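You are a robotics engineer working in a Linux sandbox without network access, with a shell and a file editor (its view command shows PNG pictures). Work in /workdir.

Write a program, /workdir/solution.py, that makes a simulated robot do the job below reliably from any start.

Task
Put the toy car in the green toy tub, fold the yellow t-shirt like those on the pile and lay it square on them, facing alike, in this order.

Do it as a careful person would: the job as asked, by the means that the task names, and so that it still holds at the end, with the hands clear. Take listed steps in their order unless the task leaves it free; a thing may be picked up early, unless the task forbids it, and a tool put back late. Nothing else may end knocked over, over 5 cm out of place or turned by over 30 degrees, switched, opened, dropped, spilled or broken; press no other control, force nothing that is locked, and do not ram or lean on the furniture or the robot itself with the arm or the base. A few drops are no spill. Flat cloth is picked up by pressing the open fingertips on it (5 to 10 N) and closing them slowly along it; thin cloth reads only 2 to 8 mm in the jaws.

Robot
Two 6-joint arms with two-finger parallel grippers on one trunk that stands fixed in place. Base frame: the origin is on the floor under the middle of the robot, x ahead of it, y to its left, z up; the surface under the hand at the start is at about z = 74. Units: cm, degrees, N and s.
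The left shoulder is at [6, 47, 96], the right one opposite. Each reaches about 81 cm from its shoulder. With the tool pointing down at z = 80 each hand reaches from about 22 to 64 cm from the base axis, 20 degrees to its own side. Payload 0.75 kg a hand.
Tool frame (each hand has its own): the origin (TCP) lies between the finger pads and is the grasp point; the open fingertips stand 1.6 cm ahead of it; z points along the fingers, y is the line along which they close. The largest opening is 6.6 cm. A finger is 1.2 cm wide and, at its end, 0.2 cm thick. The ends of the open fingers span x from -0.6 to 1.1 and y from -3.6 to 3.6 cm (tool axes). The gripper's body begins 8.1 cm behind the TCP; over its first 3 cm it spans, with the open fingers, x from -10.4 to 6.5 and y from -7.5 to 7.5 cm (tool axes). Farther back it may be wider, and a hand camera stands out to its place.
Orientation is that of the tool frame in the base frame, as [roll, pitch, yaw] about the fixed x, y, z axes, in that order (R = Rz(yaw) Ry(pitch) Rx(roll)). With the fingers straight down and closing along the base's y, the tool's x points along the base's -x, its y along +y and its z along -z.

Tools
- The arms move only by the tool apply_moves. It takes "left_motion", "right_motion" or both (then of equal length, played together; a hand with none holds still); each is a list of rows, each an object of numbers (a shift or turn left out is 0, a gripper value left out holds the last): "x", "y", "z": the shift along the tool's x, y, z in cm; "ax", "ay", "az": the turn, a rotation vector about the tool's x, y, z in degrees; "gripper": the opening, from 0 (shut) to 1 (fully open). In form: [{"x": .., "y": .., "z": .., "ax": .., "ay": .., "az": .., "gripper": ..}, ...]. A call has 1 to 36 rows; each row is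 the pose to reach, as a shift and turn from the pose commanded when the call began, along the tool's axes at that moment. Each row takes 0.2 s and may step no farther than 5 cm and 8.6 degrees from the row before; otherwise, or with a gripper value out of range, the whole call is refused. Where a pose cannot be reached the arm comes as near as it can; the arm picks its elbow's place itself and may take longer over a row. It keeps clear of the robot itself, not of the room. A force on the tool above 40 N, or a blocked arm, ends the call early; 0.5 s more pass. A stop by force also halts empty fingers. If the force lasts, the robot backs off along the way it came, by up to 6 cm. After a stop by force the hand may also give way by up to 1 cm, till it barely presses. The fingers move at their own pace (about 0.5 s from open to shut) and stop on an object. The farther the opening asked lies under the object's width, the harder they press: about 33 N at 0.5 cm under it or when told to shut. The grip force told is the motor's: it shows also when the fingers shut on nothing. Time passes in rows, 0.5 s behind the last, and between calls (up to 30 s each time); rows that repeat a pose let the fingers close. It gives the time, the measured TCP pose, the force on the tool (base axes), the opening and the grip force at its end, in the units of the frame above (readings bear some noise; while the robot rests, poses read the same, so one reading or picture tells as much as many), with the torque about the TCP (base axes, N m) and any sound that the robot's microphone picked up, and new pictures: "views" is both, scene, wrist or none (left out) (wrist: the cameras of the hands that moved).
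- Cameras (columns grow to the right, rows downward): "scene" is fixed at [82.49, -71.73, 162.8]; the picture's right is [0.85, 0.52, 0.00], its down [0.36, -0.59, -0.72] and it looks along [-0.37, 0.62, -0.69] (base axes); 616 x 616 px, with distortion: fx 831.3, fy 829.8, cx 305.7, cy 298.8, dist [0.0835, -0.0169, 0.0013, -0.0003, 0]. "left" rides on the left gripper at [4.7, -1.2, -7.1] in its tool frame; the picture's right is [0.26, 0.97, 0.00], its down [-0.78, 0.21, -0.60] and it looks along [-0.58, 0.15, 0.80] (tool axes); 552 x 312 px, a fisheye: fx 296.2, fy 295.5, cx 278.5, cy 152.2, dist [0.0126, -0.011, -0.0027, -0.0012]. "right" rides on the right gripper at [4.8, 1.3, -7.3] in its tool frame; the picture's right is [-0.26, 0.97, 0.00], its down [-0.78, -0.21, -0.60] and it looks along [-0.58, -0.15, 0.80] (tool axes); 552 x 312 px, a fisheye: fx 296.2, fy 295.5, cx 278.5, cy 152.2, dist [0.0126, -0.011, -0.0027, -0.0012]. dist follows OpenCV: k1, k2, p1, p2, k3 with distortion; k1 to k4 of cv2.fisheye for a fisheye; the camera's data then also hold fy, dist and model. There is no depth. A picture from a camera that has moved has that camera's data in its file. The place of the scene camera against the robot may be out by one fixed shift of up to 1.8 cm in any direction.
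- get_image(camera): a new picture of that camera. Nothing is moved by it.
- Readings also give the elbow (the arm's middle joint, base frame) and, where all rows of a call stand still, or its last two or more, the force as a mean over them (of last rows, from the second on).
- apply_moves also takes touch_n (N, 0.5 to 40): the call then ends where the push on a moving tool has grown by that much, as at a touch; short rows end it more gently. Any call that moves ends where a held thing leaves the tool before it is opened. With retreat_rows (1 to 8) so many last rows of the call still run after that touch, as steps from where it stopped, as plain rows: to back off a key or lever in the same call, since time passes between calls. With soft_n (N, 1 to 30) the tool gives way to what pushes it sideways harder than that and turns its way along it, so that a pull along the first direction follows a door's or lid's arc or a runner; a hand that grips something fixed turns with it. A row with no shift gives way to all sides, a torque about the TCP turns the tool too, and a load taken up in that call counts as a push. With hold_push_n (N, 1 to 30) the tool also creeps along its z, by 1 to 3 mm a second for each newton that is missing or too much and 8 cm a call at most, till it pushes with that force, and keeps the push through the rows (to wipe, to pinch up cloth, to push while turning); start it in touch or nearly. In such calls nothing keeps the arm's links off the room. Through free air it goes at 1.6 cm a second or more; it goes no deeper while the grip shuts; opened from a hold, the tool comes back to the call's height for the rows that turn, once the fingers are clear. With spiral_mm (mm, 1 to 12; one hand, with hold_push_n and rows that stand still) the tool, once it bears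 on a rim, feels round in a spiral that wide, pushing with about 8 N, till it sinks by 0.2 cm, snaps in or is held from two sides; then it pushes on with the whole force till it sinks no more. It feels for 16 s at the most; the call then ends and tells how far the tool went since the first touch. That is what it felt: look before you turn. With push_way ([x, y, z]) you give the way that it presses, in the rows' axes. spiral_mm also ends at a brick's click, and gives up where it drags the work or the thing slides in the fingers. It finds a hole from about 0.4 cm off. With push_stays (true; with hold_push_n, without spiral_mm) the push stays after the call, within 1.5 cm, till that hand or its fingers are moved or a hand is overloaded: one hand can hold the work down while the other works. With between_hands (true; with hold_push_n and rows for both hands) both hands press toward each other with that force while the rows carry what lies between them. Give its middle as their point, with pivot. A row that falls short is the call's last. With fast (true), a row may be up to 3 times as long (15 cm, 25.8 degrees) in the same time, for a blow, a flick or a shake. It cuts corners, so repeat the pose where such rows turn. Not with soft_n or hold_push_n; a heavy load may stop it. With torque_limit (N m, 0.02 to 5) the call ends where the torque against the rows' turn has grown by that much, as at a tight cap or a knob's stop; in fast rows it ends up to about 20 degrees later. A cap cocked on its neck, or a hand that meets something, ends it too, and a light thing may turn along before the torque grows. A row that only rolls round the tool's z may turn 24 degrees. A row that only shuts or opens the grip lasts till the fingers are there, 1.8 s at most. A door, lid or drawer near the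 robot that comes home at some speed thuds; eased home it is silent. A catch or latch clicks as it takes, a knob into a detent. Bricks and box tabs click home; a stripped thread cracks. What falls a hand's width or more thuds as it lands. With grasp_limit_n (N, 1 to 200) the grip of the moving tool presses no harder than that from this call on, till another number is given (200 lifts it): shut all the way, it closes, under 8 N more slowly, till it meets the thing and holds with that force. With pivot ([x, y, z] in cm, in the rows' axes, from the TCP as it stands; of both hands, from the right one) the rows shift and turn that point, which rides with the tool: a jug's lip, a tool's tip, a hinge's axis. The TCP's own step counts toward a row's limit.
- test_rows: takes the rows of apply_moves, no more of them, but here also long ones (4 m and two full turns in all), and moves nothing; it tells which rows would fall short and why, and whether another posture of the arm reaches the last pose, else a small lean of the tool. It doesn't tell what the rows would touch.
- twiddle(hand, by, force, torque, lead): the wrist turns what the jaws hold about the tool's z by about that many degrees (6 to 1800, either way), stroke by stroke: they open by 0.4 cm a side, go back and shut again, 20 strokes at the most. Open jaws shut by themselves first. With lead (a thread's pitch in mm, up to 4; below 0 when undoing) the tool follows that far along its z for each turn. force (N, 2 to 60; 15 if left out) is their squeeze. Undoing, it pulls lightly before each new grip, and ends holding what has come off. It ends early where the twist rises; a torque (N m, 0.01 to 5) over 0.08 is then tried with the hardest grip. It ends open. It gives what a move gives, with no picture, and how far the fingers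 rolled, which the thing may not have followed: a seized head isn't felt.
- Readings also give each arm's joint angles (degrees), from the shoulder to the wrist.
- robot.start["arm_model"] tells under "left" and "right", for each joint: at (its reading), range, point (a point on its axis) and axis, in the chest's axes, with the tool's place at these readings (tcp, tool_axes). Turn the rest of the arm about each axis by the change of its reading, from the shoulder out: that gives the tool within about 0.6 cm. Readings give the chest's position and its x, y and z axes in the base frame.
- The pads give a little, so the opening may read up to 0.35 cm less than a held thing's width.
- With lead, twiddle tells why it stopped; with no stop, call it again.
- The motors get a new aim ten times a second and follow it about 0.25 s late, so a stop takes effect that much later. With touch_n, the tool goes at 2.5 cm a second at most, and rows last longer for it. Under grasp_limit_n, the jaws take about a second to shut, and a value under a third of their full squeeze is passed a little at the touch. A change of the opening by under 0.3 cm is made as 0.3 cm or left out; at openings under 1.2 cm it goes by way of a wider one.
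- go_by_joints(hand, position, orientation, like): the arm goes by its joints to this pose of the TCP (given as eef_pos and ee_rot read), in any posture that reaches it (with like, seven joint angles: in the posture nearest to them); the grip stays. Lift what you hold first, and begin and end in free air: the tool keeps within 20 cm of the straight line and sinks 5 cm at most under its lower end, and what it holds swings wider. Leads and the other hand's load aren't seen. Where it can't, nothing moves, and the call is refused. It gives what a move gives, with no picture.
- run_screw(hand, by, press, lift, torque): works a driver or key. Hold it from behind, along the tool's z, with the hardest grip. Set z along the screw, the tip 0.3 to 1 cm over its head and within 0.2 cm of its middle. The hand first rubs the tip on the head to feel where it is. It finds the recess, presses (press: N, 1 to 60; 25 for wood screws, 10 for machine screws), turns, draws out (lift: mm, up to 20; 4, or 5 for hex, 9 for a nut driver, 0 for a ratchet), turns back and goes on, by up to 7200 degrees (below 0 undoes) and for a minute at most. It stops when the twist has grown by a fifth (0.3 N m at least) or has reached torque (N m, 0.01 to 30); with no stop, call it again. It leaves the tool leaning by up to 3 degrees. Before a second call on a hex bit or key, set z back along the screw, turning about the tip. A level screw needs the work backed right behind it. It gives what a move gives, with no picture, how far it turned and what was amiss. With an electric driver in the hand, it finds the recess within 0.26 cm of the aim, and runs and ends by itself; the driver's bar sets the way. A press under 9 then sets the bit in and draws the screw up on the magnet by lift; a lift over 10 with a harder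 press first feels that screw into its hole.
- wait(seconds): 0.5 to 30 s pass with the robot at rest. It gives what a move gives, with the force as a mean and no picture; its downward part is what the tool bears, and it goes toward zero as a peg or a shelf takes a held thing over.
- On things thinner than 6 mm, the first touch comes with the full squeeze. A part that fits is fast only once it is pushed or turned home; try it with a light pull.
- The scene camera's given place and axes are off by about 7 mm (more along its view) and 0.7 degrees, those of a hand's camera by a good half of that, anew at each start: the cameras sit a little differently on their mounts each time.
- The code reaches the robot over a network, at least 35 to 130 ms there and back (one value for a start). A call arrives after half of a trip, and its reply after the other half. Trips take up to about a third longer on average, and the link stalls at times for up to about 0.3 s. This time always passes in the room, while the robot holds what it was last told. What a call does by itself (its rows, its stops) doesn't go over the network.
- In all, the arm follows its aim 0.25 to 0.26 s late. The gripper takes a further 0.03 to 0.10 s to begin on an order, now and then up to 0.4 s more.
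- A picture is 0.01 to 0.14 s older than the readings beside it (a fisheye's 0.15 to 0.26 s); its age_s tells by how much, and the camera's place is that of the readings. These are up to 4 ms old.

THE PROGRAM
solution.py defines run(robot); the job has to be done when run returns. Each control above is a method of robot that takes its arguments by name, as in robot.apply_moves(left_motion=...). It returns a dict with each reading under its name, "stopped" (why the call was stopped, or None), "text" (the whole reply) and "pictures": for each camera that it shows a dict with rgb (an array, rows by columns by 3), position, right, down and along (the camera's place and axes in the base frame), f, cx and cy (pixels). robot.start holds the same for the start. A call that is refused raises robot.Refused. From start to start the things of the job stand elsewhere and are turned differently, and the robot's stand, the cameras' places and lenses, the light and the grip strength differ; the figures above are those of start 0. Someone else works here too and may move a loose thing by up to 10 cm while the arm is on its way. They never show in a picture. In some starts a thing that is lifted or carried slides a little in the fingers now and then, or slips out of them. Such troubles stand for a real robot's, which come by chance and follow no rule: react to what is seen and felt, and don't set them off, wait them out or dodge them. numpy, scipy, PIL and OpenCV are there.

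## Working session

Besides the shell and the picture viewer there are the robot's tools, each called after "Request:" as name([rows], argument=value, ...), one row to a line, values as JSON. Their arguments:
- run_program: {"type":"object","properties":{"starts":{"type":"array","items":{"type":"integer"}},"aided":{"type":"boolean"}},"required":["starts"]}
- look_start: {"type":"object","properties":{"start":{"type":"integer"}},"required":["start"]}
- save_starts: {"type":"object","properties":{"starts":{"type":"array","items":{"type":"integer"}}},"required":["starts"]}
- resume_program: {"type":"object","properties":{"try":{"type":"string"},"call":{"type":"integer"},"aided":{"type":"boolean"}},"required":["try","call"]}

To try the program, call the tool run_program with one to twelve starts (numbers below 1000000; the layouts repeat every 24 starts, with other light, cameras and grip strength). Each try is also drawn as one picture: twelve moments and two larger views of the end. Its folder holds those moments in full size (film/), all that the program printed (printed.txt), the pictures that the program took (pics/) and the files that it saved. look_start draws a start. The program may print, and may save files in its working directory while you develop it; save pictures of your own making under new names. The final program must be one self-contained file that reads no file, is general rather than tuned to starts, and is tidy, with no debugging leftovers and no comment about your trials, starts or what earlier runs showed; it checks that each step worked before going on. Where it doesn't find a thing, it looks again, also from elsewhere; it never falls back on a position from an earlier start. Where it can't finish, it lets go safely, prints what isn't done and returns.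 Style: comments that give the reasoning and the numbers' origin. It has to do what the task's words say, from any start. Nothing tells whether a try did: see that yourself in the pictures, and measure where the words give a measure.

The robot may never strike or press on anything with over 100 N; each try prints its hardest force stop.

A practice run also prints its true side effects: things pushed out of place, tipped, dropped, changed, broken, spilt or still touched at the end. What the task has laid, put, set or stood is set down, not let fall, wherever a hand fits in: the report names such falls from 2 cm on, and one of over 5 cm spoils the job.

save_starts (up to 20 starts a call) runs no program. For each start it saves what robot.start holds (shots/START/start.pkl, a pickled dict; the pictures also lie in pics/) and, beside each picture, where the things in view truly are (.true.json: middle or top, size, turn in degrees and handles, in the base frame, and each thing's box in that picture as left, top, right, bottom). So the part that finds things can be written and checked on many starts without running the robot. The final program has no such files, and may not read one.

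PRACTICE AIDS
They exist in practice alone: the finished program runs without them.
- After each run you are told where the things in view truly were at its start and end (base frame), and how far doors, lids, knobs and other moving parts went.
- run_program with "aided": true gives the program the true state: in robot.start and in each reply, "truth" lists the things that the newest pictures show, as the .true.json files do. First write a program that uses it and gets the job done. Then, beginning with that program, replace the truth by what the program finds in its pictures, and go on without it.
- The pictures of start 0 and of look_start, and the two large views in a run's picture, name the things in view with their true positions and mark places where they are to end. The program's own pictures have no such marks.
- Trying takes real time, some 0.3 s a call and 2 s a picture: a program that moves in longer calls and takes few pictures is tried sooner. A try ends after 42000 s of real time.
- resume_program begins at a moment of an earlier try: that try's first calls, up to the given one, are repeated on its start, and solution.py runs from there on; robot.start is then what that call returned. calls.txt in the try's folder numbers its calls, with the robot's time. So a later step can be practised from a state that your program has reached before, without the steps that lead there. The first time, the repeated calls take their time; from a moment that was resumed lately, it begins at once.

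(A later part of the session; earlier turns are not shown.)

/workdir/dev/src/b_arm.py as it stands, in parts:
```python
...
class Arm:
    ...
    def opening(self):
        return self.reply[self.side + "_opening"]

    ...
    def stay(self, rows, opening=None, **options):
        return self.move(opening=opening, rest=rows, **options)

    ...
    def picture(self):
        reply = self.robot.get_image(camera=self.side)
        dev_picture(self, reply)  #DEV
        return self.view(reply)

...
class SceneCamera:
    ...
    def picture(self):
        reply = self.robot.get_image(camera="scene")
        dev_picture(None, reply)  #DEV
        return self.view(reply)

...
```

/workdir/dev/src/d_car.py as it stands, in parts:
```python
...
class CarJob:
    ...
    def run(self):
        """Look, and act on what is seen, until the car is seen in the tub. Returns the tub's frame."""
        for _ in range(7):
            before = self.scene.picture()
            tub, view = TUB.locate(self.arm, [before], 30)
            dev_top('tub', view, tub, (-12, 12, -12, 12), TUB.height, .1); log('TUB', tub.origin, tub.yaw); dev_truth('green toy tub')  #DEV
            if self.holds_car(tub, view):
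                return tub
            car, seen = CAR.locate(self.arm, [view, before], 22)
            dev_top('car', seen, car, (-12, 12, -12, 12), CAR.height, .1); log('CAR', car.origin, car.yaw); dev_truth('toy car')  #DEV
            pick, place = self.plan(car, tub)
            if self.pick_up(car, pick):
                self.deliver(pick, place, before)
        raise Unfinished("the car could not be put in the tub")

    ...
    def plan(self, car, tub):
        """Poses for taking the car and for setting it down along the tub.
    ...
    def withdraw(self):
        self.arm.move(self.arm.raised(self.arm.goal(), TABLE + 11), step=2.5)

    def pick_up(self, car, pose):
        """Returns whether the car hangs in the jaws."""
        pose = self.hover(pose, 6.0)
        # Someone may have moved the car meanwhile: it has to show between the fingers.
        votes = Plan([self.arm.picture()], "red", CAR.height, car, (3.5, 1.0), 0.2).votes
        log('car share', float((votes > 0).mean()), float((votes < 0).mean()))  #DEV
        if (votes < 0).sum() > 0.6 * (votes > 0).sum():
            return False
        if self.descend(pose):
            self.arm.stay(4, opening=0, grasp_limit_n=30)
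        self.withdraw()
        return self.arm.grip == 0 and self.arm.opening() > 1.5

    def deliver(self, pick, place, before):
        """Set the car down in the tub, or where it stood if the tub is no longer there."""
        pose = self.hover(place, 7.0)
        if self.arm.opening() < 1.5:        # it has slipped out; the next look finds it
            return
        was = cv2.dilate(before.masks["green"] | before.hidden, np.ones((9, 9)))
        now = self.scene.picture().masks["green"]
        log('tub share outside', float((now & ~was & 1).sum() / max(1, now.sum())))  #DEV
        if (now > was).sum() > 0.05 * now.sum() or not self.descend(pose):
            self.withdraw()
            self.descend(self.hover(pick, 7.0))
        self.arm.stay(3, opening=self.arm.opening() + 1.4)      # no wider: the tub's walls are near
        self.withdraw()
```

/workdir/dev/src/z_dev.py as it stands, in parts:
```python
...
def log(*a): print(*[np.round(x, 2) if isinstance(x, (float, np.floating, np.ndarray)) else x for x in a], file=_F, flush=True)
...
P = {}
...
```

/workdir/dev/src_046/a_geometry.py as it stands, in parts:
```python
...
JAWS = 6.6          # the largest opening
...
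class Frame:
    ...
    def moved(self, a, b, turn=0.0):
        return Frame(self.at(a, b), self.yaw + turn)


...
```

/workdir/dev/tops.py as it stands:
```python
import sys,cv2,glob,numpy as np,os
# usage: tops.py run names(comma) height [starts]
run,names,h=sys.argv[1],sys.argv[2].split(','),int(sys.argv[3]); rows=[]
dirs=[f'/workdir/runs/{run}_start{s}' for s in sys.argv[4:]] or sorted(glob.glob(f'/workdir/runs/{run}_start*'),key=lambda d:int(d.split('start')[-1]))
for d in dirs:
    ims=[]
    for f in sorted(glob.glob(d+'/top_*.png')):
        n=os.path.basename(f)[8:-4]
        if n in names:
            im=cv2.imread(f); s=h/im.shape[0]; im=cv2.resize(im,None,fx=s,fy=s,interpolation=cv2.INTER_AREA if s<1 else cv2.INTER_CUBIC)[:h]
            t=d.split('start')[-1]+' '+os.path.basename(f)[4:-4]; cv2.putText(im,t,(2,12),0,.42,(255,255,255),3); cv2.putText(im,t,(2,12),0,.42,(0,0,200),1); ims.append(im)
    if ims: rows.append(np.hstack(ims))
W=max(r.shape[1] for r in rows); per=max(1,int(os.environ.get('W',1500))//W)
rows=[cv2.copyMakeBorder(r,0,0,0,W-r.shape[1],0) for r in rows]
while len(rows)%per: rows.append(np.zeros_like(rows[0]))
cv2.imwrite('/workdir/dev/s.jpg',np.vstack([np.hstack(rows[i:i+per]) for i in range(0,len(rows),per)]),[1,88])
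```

View /workdir/dev/s.jpg

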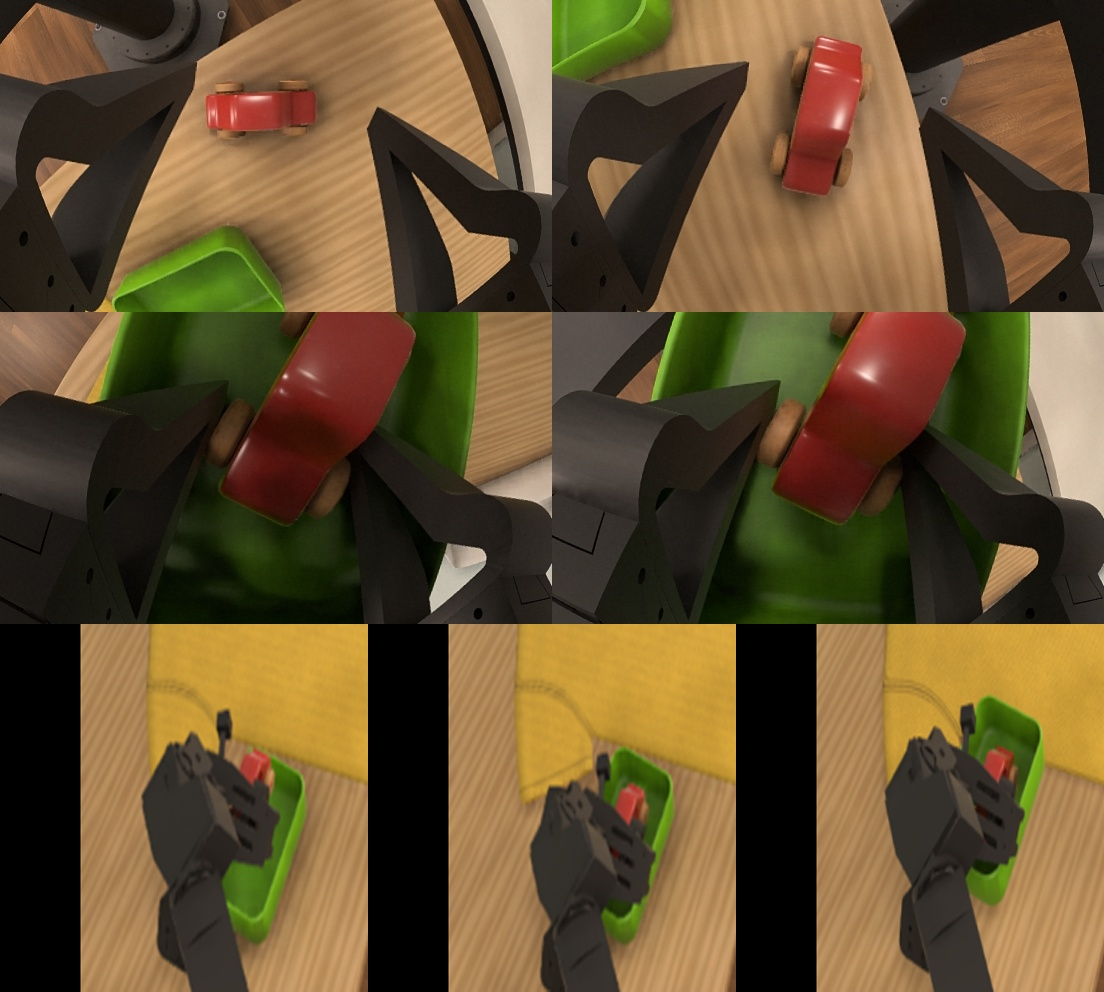

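```bash
cd /workdir && python3 - <<'EOF'
p='dev/src/d_car.py'; s=open(p).read()
s=s.replace('''        for _ in range(7):
            before = self.scene.picture()''','''        for shift in (0, 0.7, -0.7, 0, 0.7, -0.7, 0):       # along the car, should a finger meet a wheel
            before = self.scene.picture()''')
s=s.replace('''            pick, place = self.plan(car, tub)
''','''            pick, place = self.plan(car.moved(shift, 0), tub)
''')
s=s.replace('''            self.arm.stay(4, opening=0, grasp_limit_n=30)
        self.withdraw()
''','''            self.arm.stay(4, opening=0, grasp_limit_n=30)
            # The body is 2.6 wide. Held by a wheel, the jaws would jam in the tub as they open.
            if self.arm.opening() > 3.1:
                self.arm.stay(3, opening=JAWS)
        self.withdraw()
''')
s=s.replace("self.arm.stay(3, opening=self.arm.opening() + 1.4)      # no wider: the tub's walls are near","self.arm.stay(3, opening=3.8)       # no wider: from 4.4 on the fingers meet the tub's walls")
open(p,'w').write(s)
EOF
python3 dev/rot.py 056; for r in runs/056_start*; do echo $r; grep -hE '^(PACKET|PINCH|BEYOND|RESULT|SIDES|STROKE -1|SLID)' $r/log.txt | cut -c1-200 | awk '{ if ($1=="PINCH"||$1=="SLID"||$1=="BEYOND") printf "%s %s; ", $1,$2; else if ($1=="PACKET") printf "P %s x %s; ", $(NF-1),$NF; else print "\n   " $0}' | grep -v '^$' | sed 's/corners.*LR/LR/'; done
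```

```text
056_108 L12 yaw -20(+0) D24 ln  1.5 pk 24.6 17.9|res -0.6  1.1 rot  9.5 23.3 18.7 z81.9|blue  0.1 -0.7   5|n2 hw=6.6 hy=0.8 hb=-0.5
056_96  L0  yaw -18(+1) D24 ln  2.0 pk 24.1 17.4|res -0.0  1.1 rot -4.0 22.1 19.1 z84.1|blue  0.0  0.0   0|n2 hw=5.8 hy=0 hb=0
056_115 L19 yaw -13(+1) D24 ln  2.5 pk 24.5 18.3|res  0.1  0.2 rot -2.0 22.0 20.5 z83.1|blue  0.0  0.0   0|n2 hw=6.6 hy=0.8 hb=0
056_106 L10 yaw  -5(+0) D24 ln -0.0 pk 23.5 17.4|res -0.1 -0.1 rot  1.5 22.5 18.0 z82.9|blue  0.0  0.0   0|n2 hw=5 hy=0.8 hb=0
056_111 L15 yaw   4(+1) D24 ln  1.0 pk 23.8 18.1|res -0.1  1.2 rot  3.0 21.8 18.8 z82.4|blue  0.0  0.0   1|n2 hw=5 hy=0 hb=-0.5
056_103 L7  yaw   5(+1) D24 ln -0.0 pk 23.3 17.9|res  0.2  0.7 rot -0.5 21.5 18.9 z82.6|blue  0.0  0.0   1|n2 hw=5 hy=0 hb=0
056_97  L1  yaw   9(+1) D24 ln -0.5 pk 23.4 17.6|res  0.0  2.0 rot -3.5 20.6 17.6 z82.8|blue  0.0  0.0   0|n2 hw=5.8 hy=0.8 hb=0
056_118 L22 yaw  14(+1) D24 ln  0.5 pk 23.4 17.5|res  0.7  1.9 rot  2.5 21.6 18.8 z81.7|blue  0.0  0.0   0|n2 hw=5.8 hy=0.8 hb=-0.5
056_114 L18 yaw  14(+1) D24 ln -0.5 pk 23.4 17.8|res  0.3  0.5 rot  1.5 22.2 20.0 z81.8|blue  0.0  0.0   0|n2 hw=5 hy=0.8 hb=0
056_99  L3  yaw  19(+1) D24 ln -0.0 pk 24.2 17.5|res  0.5  1.8 rot  3.5 21.9 18.1 z83.0|blue  0.0  0.0   0|n2 hw=5.8 hy=0.8 hb=-0.5
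056_107 L11 yaw  28(+1) D24 ln -1.5 pk 24.1 16.9|res  0.9  1.6 rot -1.5 21.6 19.3 z82.3|blue -0.0 -0.7   1|n2 hw=5.8 hy=0.8 hb=-0.5
runs/056_start102
runs/056_start103
PINCH 0.29; PINCH 0.34; PINCH 0.29; PINCH 0.31; PINCH 0.67; SLID -1.57; P 23.13 x 18.02; P 23.33 x 17.85; PINCH 0.58; BEYOND 1.69; P 21.46 x 18.88; 
   RESULT [0.24 0.65] -0.5 size 21.46 18.88 LR 10.02 8.55
   SIDES [9.5, 9.7, 9.9, 10.0, 10.0] [8.4, 8.5, 8.6, 8.8, 7.9] ends -10.25 9.88
   STROKE -1 3.47 -0.26 5.61
P 21.95 x 18.62; 
   RESULT [ 0.52 -0.37] 0.0 size 21.95 18.62 LR 8.87 9.51
   SIDES [8.6, 8.7, 8.8, 8.9, 8.9] [8.7, 9.3, 9.6, 9.6, 9.3] ends -10.18 10.52
runs/056_start106
PINCH 0.29; PINCH 0.32; PINCH 0.32; PINCH 0.32; PINCH 0.55; SLID -0.6; P 23.12 x 17.35; P 23.5 x 17.4; PINCH 0.7; BEYOND 2.2; P 22.46 x 18.04; 
   RESULT [-0.07 -0.08] 1.5 size 22.46 18.04 LR 8.97 8.91
   SIDES [7.3, 7.8, 8.4, 9.0, 9.1] [9.0, 8.9, 8.9, 9.0, 8.7] ends -11.23 9.86
   STROKE -1 2.06 0.06 5.69
P 22.75 x 17.89; 
   RESULT [-0.   -0.71] 0.5 size 22.75 17.89 LR 8.2 9.53
   SIDES [7.1, 7.4, 7.6, 8.2, 8.3] [9.3, 9.5, 9.5, 9.5, 9.5] ends -11.27 10.23
runs/056_start107
PINCH 0.31; PINCH 0.31; PINCH 0.31; PINCH 0.34; PINCH 0.61; SLID -1.6; P 23.62 x 17.21; P 24.1 x 16.95; PINCH 0.54; BEYOND 0.0; P 21.63 x 19.34; 
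   RESULT [0.87 1.57] -1.5 size 21.63 19.34 LR 11.06 7.78
   SIDES [10.4, 10.8, 11.1, 11.2, 10.8] [7.2, 7.5, 7.9, 8.1, 6.8] ends -9.91 10.76
   STROKE -1 5.0 -0.3 5.75
P 22.01 x 19.6; 
   RESULT [1.02 1.02] -2.0 size 22.01 19.6 LR 10.62 8.65
   SIDES [10.3, 10.5, 10.7, 10.7, 10.4] [7.3, 7.8, 8.5, 8.8, 7.5] ends -9.9 11.12
   STROKE -1 3.98 -0.27 5.65
P 22.18 x 19.32; 
   RESULT [1.11 0.82] -3.0 size 22.18 19.32 LR 10.27 8.79
   SIDES [10.1, 10.2, 10.3, 10.4, 10.1] [7.3, 7.8, 8.7, 8.9, 7.8] ends -9.94 11.21
runs/056_start108
PINCH 0.31; PINCH 0.31; PINCH 0.31; PINCH 0.31; PINCH 0.68; SLID 2.7; P 24.1 x 17.78; P 24.56 x 17.94; PINCH 0.65; BEYOND 2.2; P 23.29 x 18.69; 
   RESULT [-0.64  1.05] 9.5 size 23.29 18.69 LR 11.03 7.41
   SIDES [8.4, 9.4, 10.8, 11.0, 10.8] [9.8, 8.6, 8.3, 7.7, 6.3] ends -12.18 10.03
   STROKE -1 5.0 -0.08 5.58
P 23.53 x 18.05; 
   RESULT [-0.45  0.09] 8.5 size 23.53 18.05 LR 10.01 8.11
   SIDES [7.9, 8.4, 9.3, 10.0, 10.2] [10.0, 9.5, 9.0, 8.3, 7.0] ends -12.09 10.01
   STROKE -1 3.9 0.04 5.71
P 23.33 x 18.47; 
   RESULT [-0.35 -0.51] 7.0 size 23.33 18.47 LR 8.86 9.15
   SIDES [7.8, 8.3, 8.9, 9.0, 8.7] [10.2, 9.6, 9.7, 9.4, 8.3] ends -11.89 10.0
runs/056_start111
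PINCH 0.32; PINCH 0.36; PINCH 0.32; PINCH 0.36; PINCH 0.5; SLID -1.6; P 23.12 x 18.3; P 23.83 x 18.14; PINCH 0.61; BEYOND 2.2; P 21.75 x 18.81; 
   RESULT [-0.1   1.18] 3.0 size 21.75 18.81 LR 10.75 7.87
   SIDES [9.7, 10.1, 10.6, 10.8, 10.7] [8.3, 7.6, 7.9, 8.0, 7.3] ends -10.86 9.44
   STROKE -1 4.88 0.07 5.68
P 22.68 x 19.17; 
   RESULT [0.4  0.19] 4.0 size 22.68 19.17 LR 10.09 8.96
   SIDES [9.1, 9.1, 9.6, 10.1, 10.2] [8.9, 9.0, 9.0, 9.0, 8.8] ends -10.86 9.85
runs/056_start114
PINCH 0.31; PINCH 0.33; PINCH 0.29; PINCH 0.31; PINCH 0.51; SLID -1.69; P 23.22 x 17.86; P 23.45 x 17.81; PINCH 0.66; BEYOND 2.2; P 22.21 x 20.0; 
   RESULT [0.27 0.51] 1.5 size 22.21 20.0 LR 10.57 8.98
   SIDES [9.6, 10.1, 10.5, 10.5, 10.6] [8.3, 8.9, 9.4, 9.3, 7.6] ends -10.57 10.41
   STROKE -1 3.6 -0.29 5.64
P 22.5 x 19.88; 
   RESULT [0.46 0.03] 0.0 size 22.5 19.88 LR 9.75 9.6
   SIDES [8.8, 9.0, 9.3, 9.7, 9.9] [8.8, 9.3, 9.8, 9.7, 9.3] ends -10.59 10.69
runs/056_start115
PINCH 0.3; PINCH 0.32; PINCH 0.3; PINCH 0.32; PINCH 0.38; SLID -0.84; P 24.15 x 18.34; P 24.49 x 18.31; PINCH 0.89; BEYOND 2.2; P 21.98 x 20.49; 
   RESULT [0.05 0.24] -2.0 size 21.98 20.49 LR 10.13 9.03
   SIDES [9.6, 9.7, 9.9, 10.1, 10.2] [8.8, 9.3, 10.0, 9.4, 6.7] ends -10.75 10.65
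   STROKE -1 3.1 -0.1 5.94
P 23.0 x 19.92; 
   RESULT [ 0.53 -0.36] -1.5 size 23.0 19.92 LR 9.35 9.7
   SIDES [9.3, 9.3, 9.2, 9.3, 9.4] [9.1, 9.6, 10.3, 9.9, 8.1] ends -10.83 10.81
runs/056_start118
PINCH 0.29; PINCH 0.36; PINCH 0.32; PINCH 0.32; PINCH 0.58; SLID -1.87; P 22.73 x 17.62; P 23.36 x 17.54; PINCH 0.65; BEYOND 0.0; P 21.58 x 18.77; 
   RESULT [0.67 1.89] 2.5 size 21.58 18.77 LR 11.43 7.18
   SIDES [10.2, 10.7, 11.2, 11.4, 11.5] [6.9, 7.1, 7.2, 7.2, 7.2] ends -9.88 10.93
   STROKE -1 5.0 -0.19 5.57
P 21.7 x 18.82; 
   RESULT [0.8  0.84] 1.0 size 21.7 18.82 LR 10.23 8.35
   SIDES [9.8, 10.0, 10.1, 10.2, 10.2] [7.3, 7.7, 8.1, 8.4, 8.4] ends -9.88 10.87
   STROKE -1 3.88 -0.05 5.62
P 21.49 x 19.26; 
   RESULT [0.99 0.21] -2.0 size 21.49 19.26 LR 9.59 9.49
   SIDES [9.1, 9.2, 9.5, 9.6, 9.6] [7.9, 8.6, 9.3, 9.4, 9.6] ends -9.51 10.98
runs/056_start96
PINCH 0.32; PINCH 0.32; PINCH 0.3; PINCH 0.34; PINCH 0.48; SLID 2.81; P 23.97 x 17.37; P 24.05 x 17.39; PINCH 0.8; BEYOND 2.2; P 22.09 x 19.15; 
   RESULT [-0.01  1.07] -4.0 size 22.09 19.15 LR 10.27 6.07
   SIDES [10.0, 10.1, 10.2, 10.3, 10.2] [6.9, 7.2, 8.4, 6.6, 3.8] ends -10.8 9.54
   STROKE -1 5.0 0.02 5.85
P 22.84 x 18.36; 
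   RESULT [0.41 0.33] 0.5 size 22.84 18.36 LR 9.5 6.68
   SIDES [9.3, 9.3, 9.4, 9.5, 9.4] [8.5, 8.4, 8.8, 7.3, 4.3] ends -10.88 10.24
   STROKE -1 4.82 -0.15 5.82
P 22.98 x 17.85; 
   RESULT [ 0.53 -0.64] -0.5 size 22.98 17.85 LR 8.22 7.97
   SIDES [8.1, 8.2, nan, 8.2, 8.2] [9.2, 9.2, 9.5, 8.5, 5.9] ends -10.61 10.69
runs/056_start97
PINCH 0.34; PINCH 0.35; PINCH 0.33; PINCH 0.34; PINCH 0.62; SLID -1.06; P 22.96 x 17.69; P 23.39 x 17.6; PINCH 0.65; BEYOND 0.5; P 20.61 x 17.57; 
   RESULT [0.04 1.98] -3.5 size 20.61 17.57 LR 10.5 6.92
   SIDES [10.9, 10.9, 10.7, 10.6, 10.2] [6.2, 6.1, 6.6, 7.0, 6.1] ends -10.0 9.52
   STROKE -1 5.0 0.15 5.75
P 21.52 x 17.67; 
   RESULT [0.46 1.48] -3.5 size 21.52 17.67 LR 9.92 nan
   SIDES [10.7, 10.6, 10.3, 10.0, 9.4] [6.5, 6.9, 7.3, nan, 6.4] ends -10.11 9.79
   STROKE -1 nan 0.13 5.68
runs/056_start99
PINCH 0.32; PINCH 0.32; PINCH 0.29; PINCH 0.58; PINCH 0.61; SLID 1.27; P 23.62 x 17.43; P 24.25 x 17.54; PINCH 0.68; BEYOND 1.13; P 21.93 x 18.06; 
   RESULT [0.49 1.84] 3.5 size 21.93 18.06 LR 10.92 6.79
   SIDES [10.2, 10.5, 10.9, 11.0, 10.8] [7.0, 7.1, 7.0, 7.0, 6.2] ends -10.13 9.73
   STROKE -1 5.0 -0.15 5.98
P 22.27 x 18.26; 
   RESULT [0.86 0.5 ] 2.5 size 22.27 18.26 LR 9.69 8.02
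   SIDES [9.2, 9.4, 9.6, 9.7, 9.7] [7.9, 8.2, 8.6, 8.4, 7.3] ends -9.85 10.73
```

```bash
cd /workdir && W=2000 python3 dev/tops.py 056 strip,packet,laid,end,side 200 96 97 99 103 106 107
```

```text
(no output)
```

View /workdir/dev/s.jpg

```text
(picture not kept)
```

```bash
cd /workdir && W=2000 python3 dev/tops.py 056 strip,packet,end,side 200 108 111 114 115 118
```

```text
(no output)
```

View /workdir/dev/s.jpg

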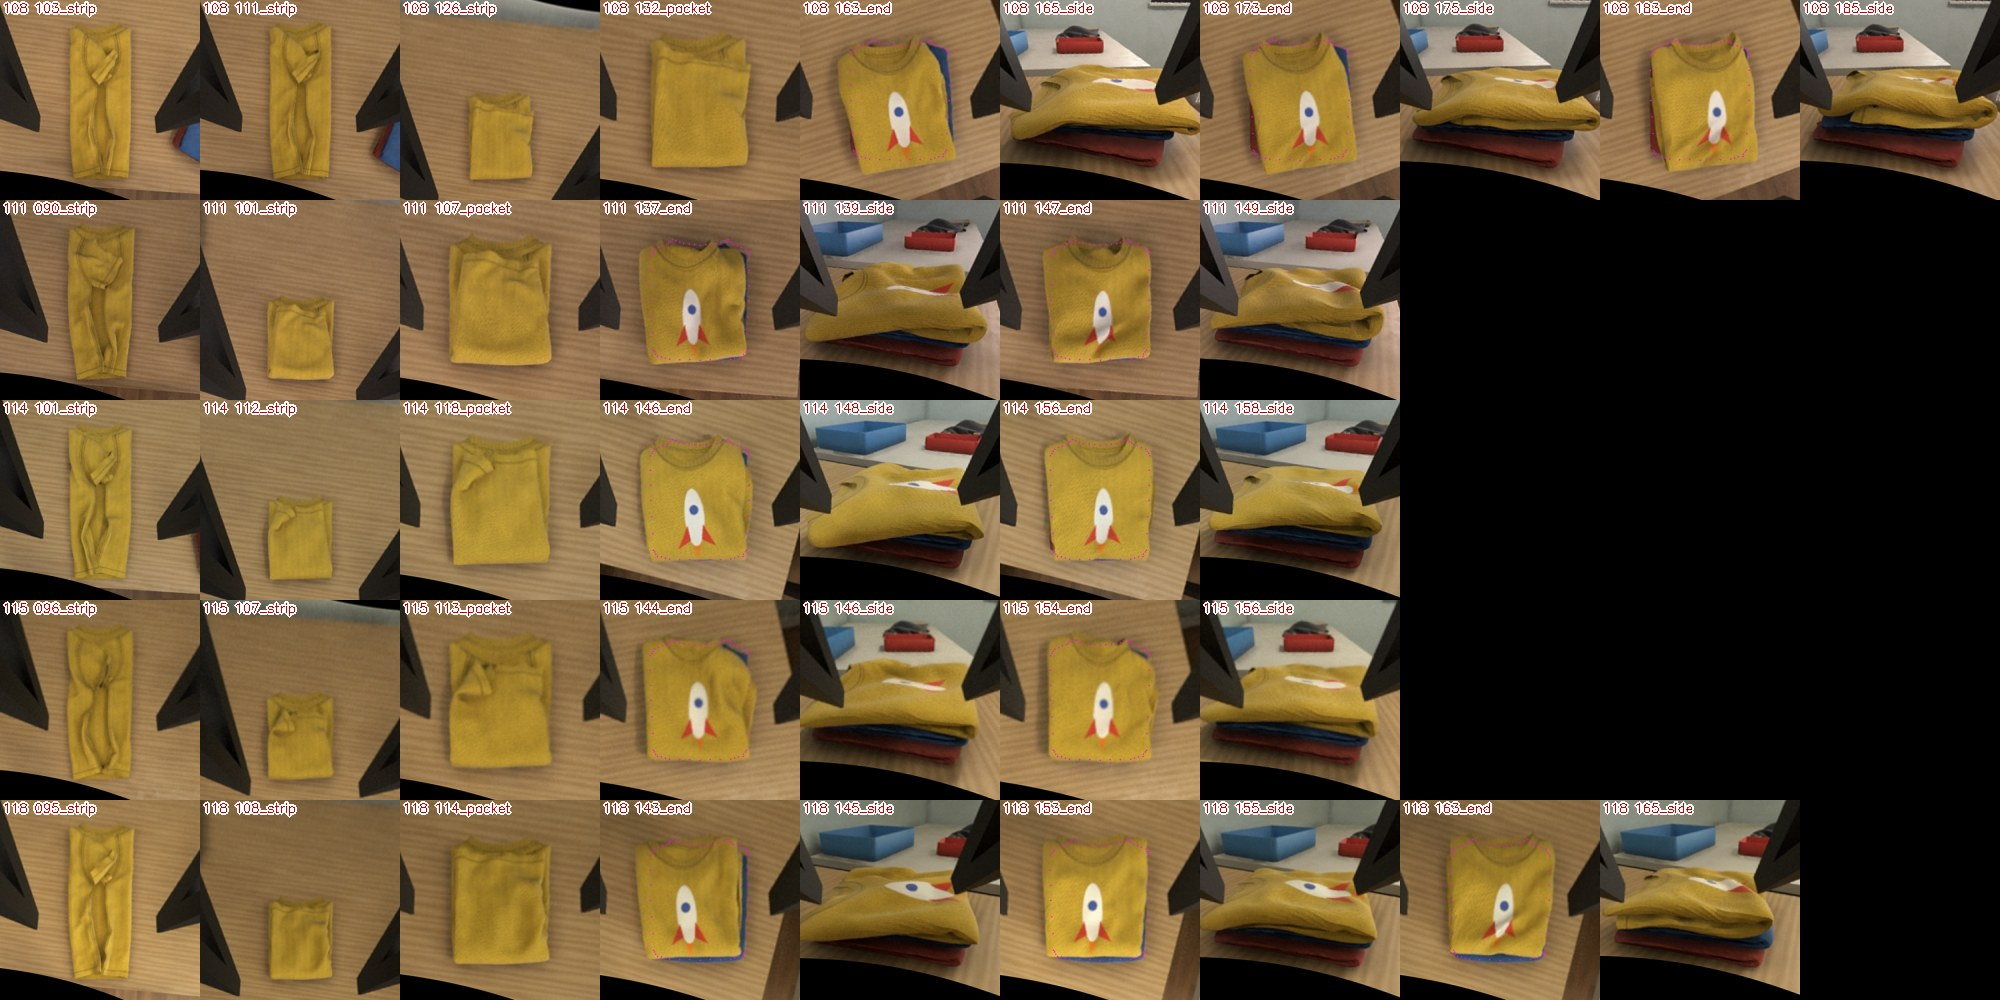

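```bash
cd /workdir
python3 - <<'EOF'
import cv2,glob,numpy as np
rows=[]
for grp in ((96,97,114,115,111,108),(103,106,107,118,99)):
    ims=[]
    for s in grp:
        fs=sorted(glob.glob(f'runs/056_start{s}/top_*_strip.png'))[-2]
        im=cv2.imread(fs)[:,90:260]
        im=cv2.resize(im,None,fx=1.9,fy=1.9,interpolation=cv2.INTER_CUBIC)
        g=im.astype(float); g=np.clip((g/np.percentile(g[...,2],95))**1.5*230,0,255).astype(np.uint8)
        cv2.putText(g,str(s),(5,20),0,.7,(255,255,255),2); ims.append(g)
    while len(ims)<6: ims.append(ims[0]*0)
    rows.append(np.hstack(ims))
cv2.imwrite('dev/s.jpg',np.vstack(rows))
EOF
for s in 96 97 114 115 111 108 103 106 107 118 99; do echo $s $(grep '^STRIP' runs/056_start$s/log.txt | tail -2 | head -1 | cut -c1-140); done
```

```text
96 STRIP [ 27.97 -26.81] 2.55 neck 42.03 width [15.5, 16.0, 16.8, 17.1, 17.2, 17.3, 17.1, 16.5, 16.9, 17.2]
97 STRIP [ 32.53 -29.48] 2.51 neck 42.19 width [14.2, 14.9, 16.0, 16.8, 17.1, 17.4, 17.4, 17.3, 17.5, 17.6]
114 STRIP [ 28.54 -25.26] 3.66 neck 42.16 width [14.3, 15.3, 16.2, 16.9, 17.3, 17.3, 17.2, 17.0, 17.3, 17.3]
115 STRIP [ 29.6 -26.06] 3.36 neck 42.12 width [16.1, 17.1, 17.4, 17.5, 18.0, 18.0, 17.7, 17.5, 18.2, 18.3]
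111 STRIP [ 27.9 -22.09] 4.21 neck 42.2 width [14.2, 15.0, 16.4, 17.1, 17.6, 17.7, 17.8, 17.9, 18.0, 18.0]
108 STRIP [ 26.5 -20.02] 3.75 neck 42.57 width [15.8, 16.2, 16.8, 17.1, 17.2, 17.2, 17.0, 17.0, 17.1, 16.8]
103 STRIP [ 32.72 -32.02] 4.11 neck 42.57 width [15.6, 16.2, 17.0, 17.7, 17.8, 17.9, 17.9, 17.7, 17.6, 17.3]
106 STRIP [ 34.63 -34.11] 0.98 neck 42.08 width [14.2, 15.4, 16.4, 16.7, 16.5, 16.1, 16.1, 17.0, 17.3, 17.3]
107 STRIP [ 26.79 -32.93] 4.5 neck 42.63 width [15.7, 16.2, 16.9, 17.0, 17.1, 17.3, 17.1, 16.8, 16.4, 16.7]
118 STRIP [ 28.61 -27.45] 5.21 neck 42.19 width [15.4, 16.0, 16.8, 17.3, 17.5, 17.6, 17.6, 17.8, 17.6, 17.6]
99 STRIP [ 26.74 -27.19] 7.02 neck 42.12 width [14.9, 15.3, 16.2, 16.7, 17.0, 17.0, 17.1, 17.2, 17.1, 17.5]
```

View /workdir/dev/s.jpg

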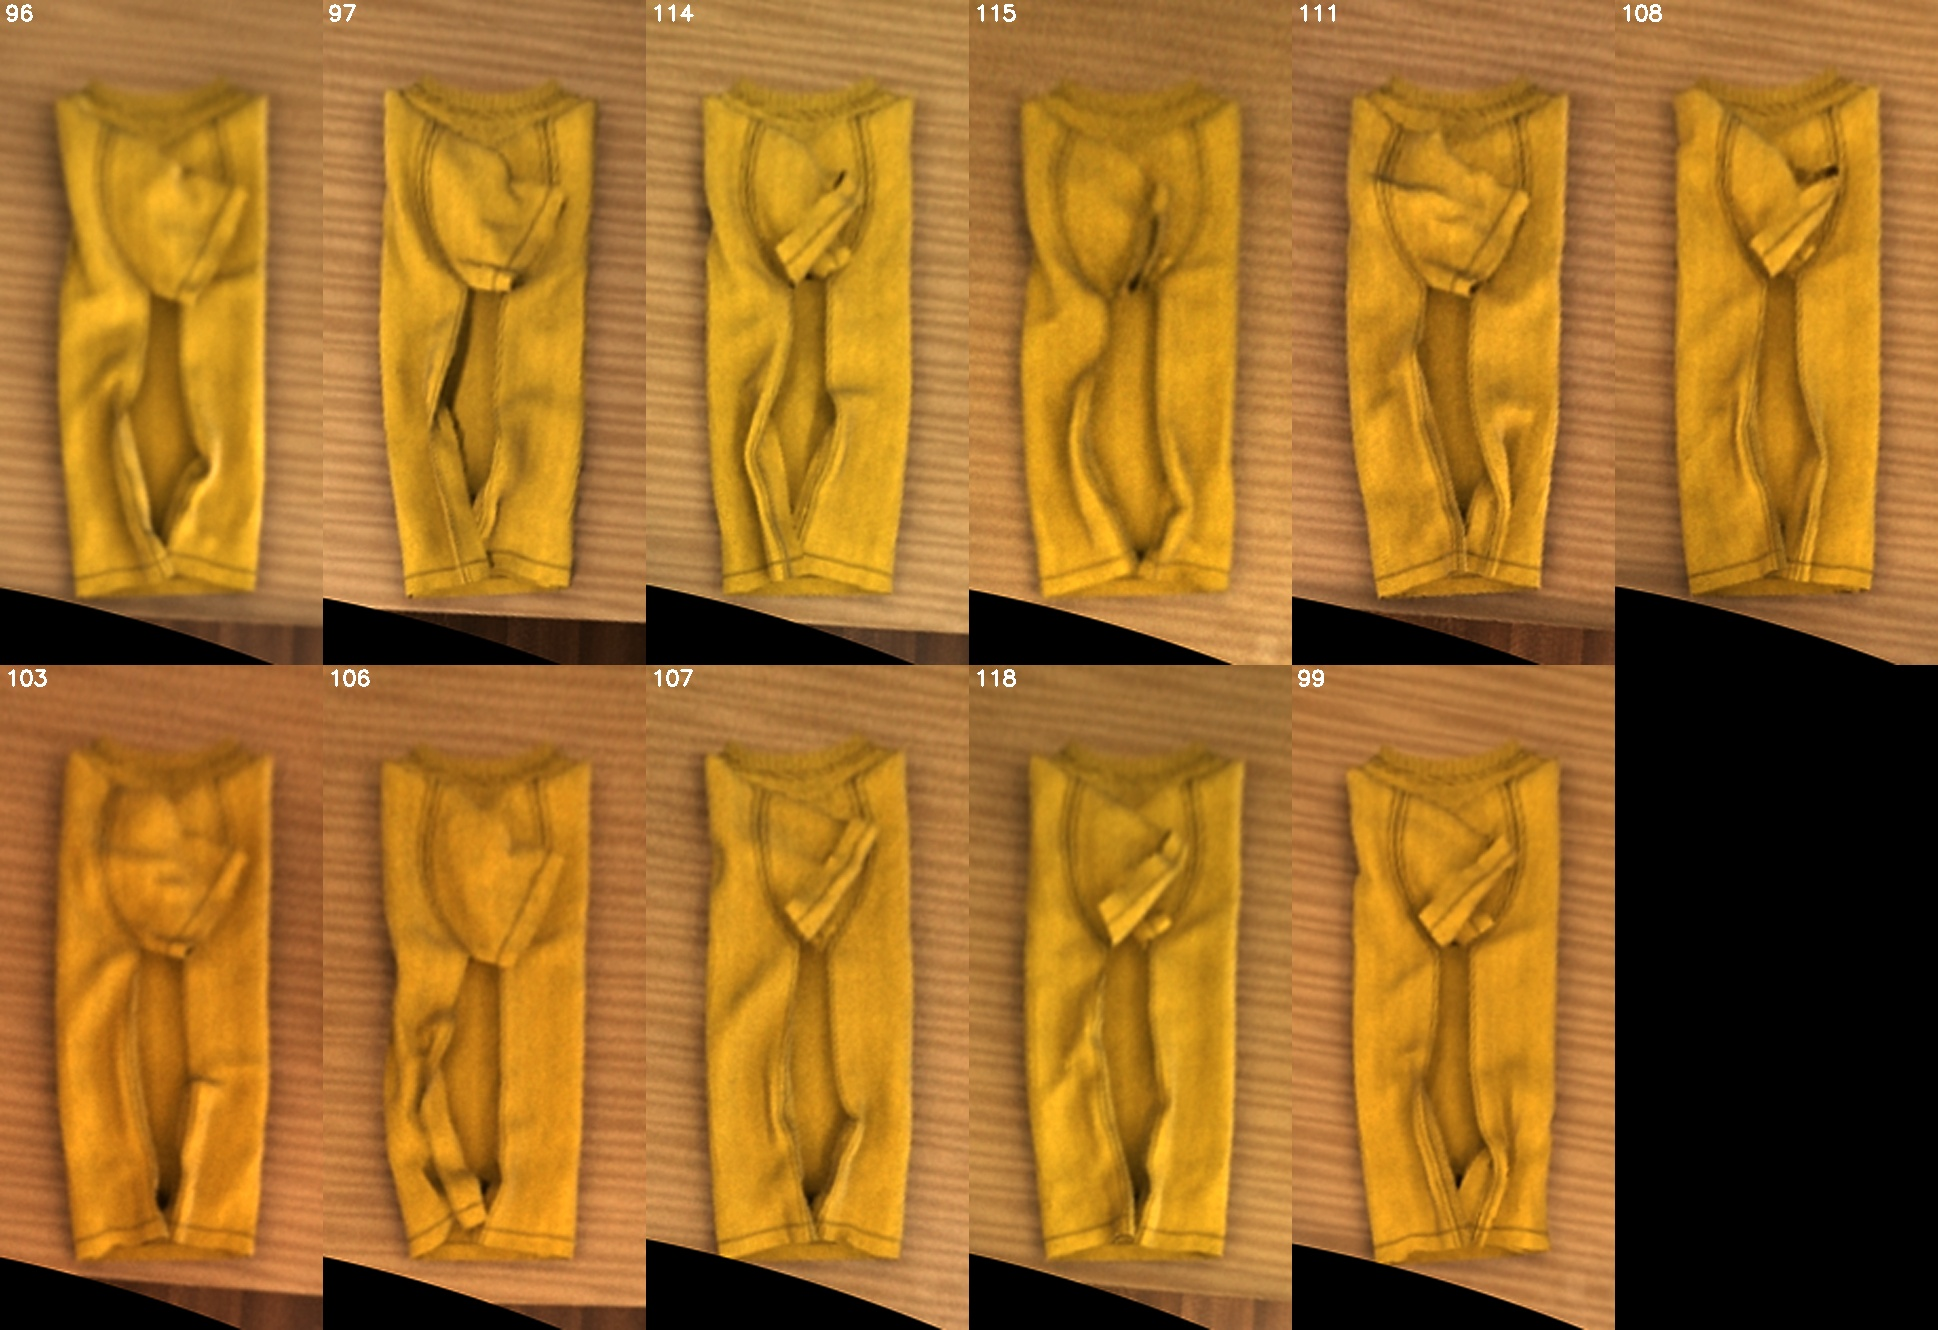

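```bash
cd /workdir && cat > dev/st.py <<'EOF'
import sys,glob,re,ast
for run in sys.argv[1:]:
  for d in sorted(glob.glob(f'/workdir/runs/{run}_start*')):
    L=open(d+'/log.txt').read().split('\n'); P=ast.literal_eval(L[0][7:]); out=[]
    def info(i):
        z=re.search(r"'top_z': ([\d.]+)",L[i+1]); o=re.search(r"own (\[\[.*\]\])",L[i+2])
        return (float(z[1])-74 if z else -1), (ast.literal_eval(o[1]) if o else [[0,0]]*4)
    S=[i for i,l in enumerate(L) if l.startswith('STRIP') and float(re.search(r'neck ([\d.]+)',l)[1])>30]
    K=[i for i,l in enumerate(L) if l.startswith('PACKET')]
    T=[i for i,l in enumerate(L) if l.startswith('TRACK')]
    tr=' '.join('%.1f'%info(i)[0] for i in T)
    if not S: continue
    z,o=info(S[-1]); w=ast.literal_eval(L[S[-1]].split('width ')[1].replace('nan','0'))
    s='%s strip z%.1f R(%.1f,%.1f) L(%.1f,%.1f) sh %.1f %.1f w %.1f %.1f %.1f'%(d.split('start')[1],z,*o[0],*o[1],o[3][0],o[2][0],w[0],w[4],w[8])
    if K: s+=' | pk z%.1f %s'%(info(K[0])[0],L[K[0]].split('size ')[1])
    print(s,'|',' '.join('%s=%s'%(k if isinstance(k,str) else '%s%+d'%k,P[k]) for k in P['show']),'| tr',tr)
EOF
python3 dev/st.py 056 046
```

```text
103 strip z3.2 R(1.9,0.2) L(2.0,0.4) sh 36.1 33.7 w 15.6 17.8 17.6 | pk z4.0 23.13 18.02 | hw=5 hy=0 hb=0 | tr 0.8 2.8 2.8 2.9 2.8 2.8 2.8 2.8 3.2
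106 strip z3.0 R(1.5,0.6) L(2.5,1.9) sh 36.7 33.7 w 14.2 16.5 17.3 | pk z4.1 23.12 17.35 | hw=5 hy=0.8 hb=0 | tr 0.8 2.7 2.7 2.5 2.5 2.5 4.0 4.0 3.0
107 strip z3.6 R(2.3,-0.1) L(1.7,-0.0) sh 34.9 35.6 w 15.7 17.1 16.4 | pk z4.5 23.62 17.21 | hw=5.8 hy=0.8 hb=-0.5 | tr 0.8 3.3 3.3 2.8 2.8 2.9 2.9 3.7
108 strip z3.4 R(1.1,-1.2) L(2.1,0.1) sh 35.8 34.7 w 15.8 17.2 17.1 | pk z4.9 24.1 17.78 | hw=6.6 hy=0.8 hb=-0.5 | tr 0.8 2.9 2.9 3.0 3.0 3.0 3.0 3.0 3.8
111 strip z3.2 R(1.7,-2.2) L(2.0,-0.1) sh 36.4 33.3 w 14.2 17.6 18.0 | pk z3.9 23.12 18.3 | hw=5 hy=0 hb=-0.5 | tr 0.8 3.0 3.0 3.2 3.2 3.1 3.1 3.2
114 strip z3.7 R(2.3,1.7) L(1.3,1.9) sh 36.1 34.2 w 14.3 17.3 17.3 | pk z5.0 23.22 17.86 | hw=5 hy=0.8 hb=0 | tr 0.8 2.8 2.8 3.4 3.3 3.3 3.0 3.0 3.7
115 strip z3.7 R(1.3,-1.6) L(2.4,-0.5) sh 35.1 33.7 w 16.1 18.0 18.2 | pk z5.1 24.15 18.34 | hw=6.6 hy=0.8 hb=0 | tr 0.8 3.1 3.1 3.0 3.0 3.0 3.0 3.7
118 strip z3.8 R(1.3,0.8) L(1.9,1.4) sh 36.0 34.6 w 15.4 17.5 17.6 | pk z4.3 22.73 17.62 | hw=5.8 hy=0.8 hb=-0.5 | tr 0.8 2.6 2.6 2.6 2.6 2.7 2.7 3.8
96 strip z3.1 R(2.2,0.3) L(1.4,0.0) sh 35.7 33.6 w 15.5 17.2 16.9 | pk z6.2 23.97 17.37 | hw=5.8 hy=0 hb=0 | tr 0.8 2.9 2.9 3.2 3.2 2.9 2.9 3.1
97 strip z3.8 R(2.7,2.0) L(1.1,1.9) sh 35.9 33.5 w 14.2 17.1 17.5 | pk z5.4 22.96 17.69 | hw=5.8 hy=0.8 hb=0 | tr 0.8 2.8 2.8 3.3 3.4 3.4 3.3 3.3 3.8
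99 strip z3.2 R(1.6,-1.6) L(1.4,-0.7) sh 35.9 34.4 w 14.9 17.0 17.1 | pk z3.8 23.62 17.43 | hw=5.8 hy=0.8 hb=-0.5 | tr 0.8 3.6 3.6 3.7 3.7 3.0 3.0 3.4
72 strip z2.9 R(1.9,0.6) L(2.2,0.0) sh 36.0 33.6 w 15.3 17.5 17.5 | pk z4.1 22.4 17.75 | up=0 sb=5 sl=3.5 sz=5.6 | tr 0.8 2.7 2.7 3.0 3.0 2.8 2.8 2.9
75 strip z3.9 R(2.4,1.7) L(0.5,1.6) sh 34.9 34.8 w 13.5 16.9 17.5 | pk z4.5 23.57 18.27 | up=0 sb=5 sl=2.5 sz=5.6 | tr 0.8 3.0 3.0 3.0 3.0 2.9 2.9 4.2
77 strip z3.6 R(1.8,-1.9) L(1.9,-0.8) sh 36.5 33.4 w 14.6 17.8 17.8 | pk z4.7 22.48 18.44 | up=0 sb=5 sl=3.5 sz=6.2 | tr 0.8 3.4 3.4 3.1 3.1 3.1 3.0 3.0 3.6
78 strip z3.7 R(2.2,1.2) L(0.2,0.9) sh 35.8 34.2 w 13.6 16.9 16.9 | pk z4.2 22.41 17.42 | up=0 sb=5 sl=2.5 sz=5.6 | tr 0.8 3.7 3.7 4.2 4.2 3.8 3.8 3.7
79 strip z3.6 R(2.0,1.2) L(1.0,3.0) sh 34.9 33.2 w 13.7 16.6 16.9 | pk z5.7 22.48 17.15 | up=2.5 sb=3 sl=3.5 sz=6.2 | tr 0.8 3.8 3.8 4.3 3.1 3.1 3.1 2.9 2.9 3.6
80 strip z3.3 R(1.3,-0.1) L(1.7,-0.5) sh 35.3 34.5 w 15.2 17.2 16.8 | pk z5.0 22.47 17.47 | up=0 sb=5 sl=3.5 sz=5.6 | tr 0.8 2.8 2.8 2.6 2.6 2.9 2.9 3.4
81 strip z4.4 R(1.3,0.5) L(1.6,0.4) sh 34.9 35.1 w 15.7 17.1 16.9 | pk z4.9 22.92 17.17 | up=0 sb=3 sl=2.5 sz=6.2 | tr 0.8 2.8 2.8 2.8 2.8 2.9 2.9 4.3
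83 strip z3.8 R(3.0,1.6) L(1.1,1.3) sh 34.9 35.5 w 14.5 16.9 16.7 | pk z5.2 22.71 17.21 | up=0 sb=3 sl=3.5 sz=6.2 | tr 0.8 3.4 3.4 3.1 3.1 3.1 3.1 4.0
85 strip z3.8 R(1.8,-0.0) L(2.3,-0.7) sh 36.4 35.4 w 15.3 16.9 16.7 | pk z5.2 23.34 17.36 | up=2.5 sb=5 sl=2.5 sz=5.6 | tr 0.8 2.6 2.6 2.9 2.9 2.8 2.8 3.8
90 strip z3.5 R(2.4,0.5) L(2.6,0.3) sh 35.4 33.2 w 14.6 18.2 17.8 | pk z6.7 23.5 18.13 | up=0 sb=3 sl=3.5 sz=6.2 | tr 0.8 3.2 3.2 2.7 2.7 2.7 2.7 3.5
91 strip z3.6 R(1.1,-1.9) L(2.3,-0.6) sh 35.5 34.3 w 15.9 17.7 16.5 | pk z5.4 23.31 17.62 | up=2.5 sb=3 sl=2.5 sz=6.2 | tr 0.8 2.9 2.9 3.2 3.2 3.0 3.0 3.6
```

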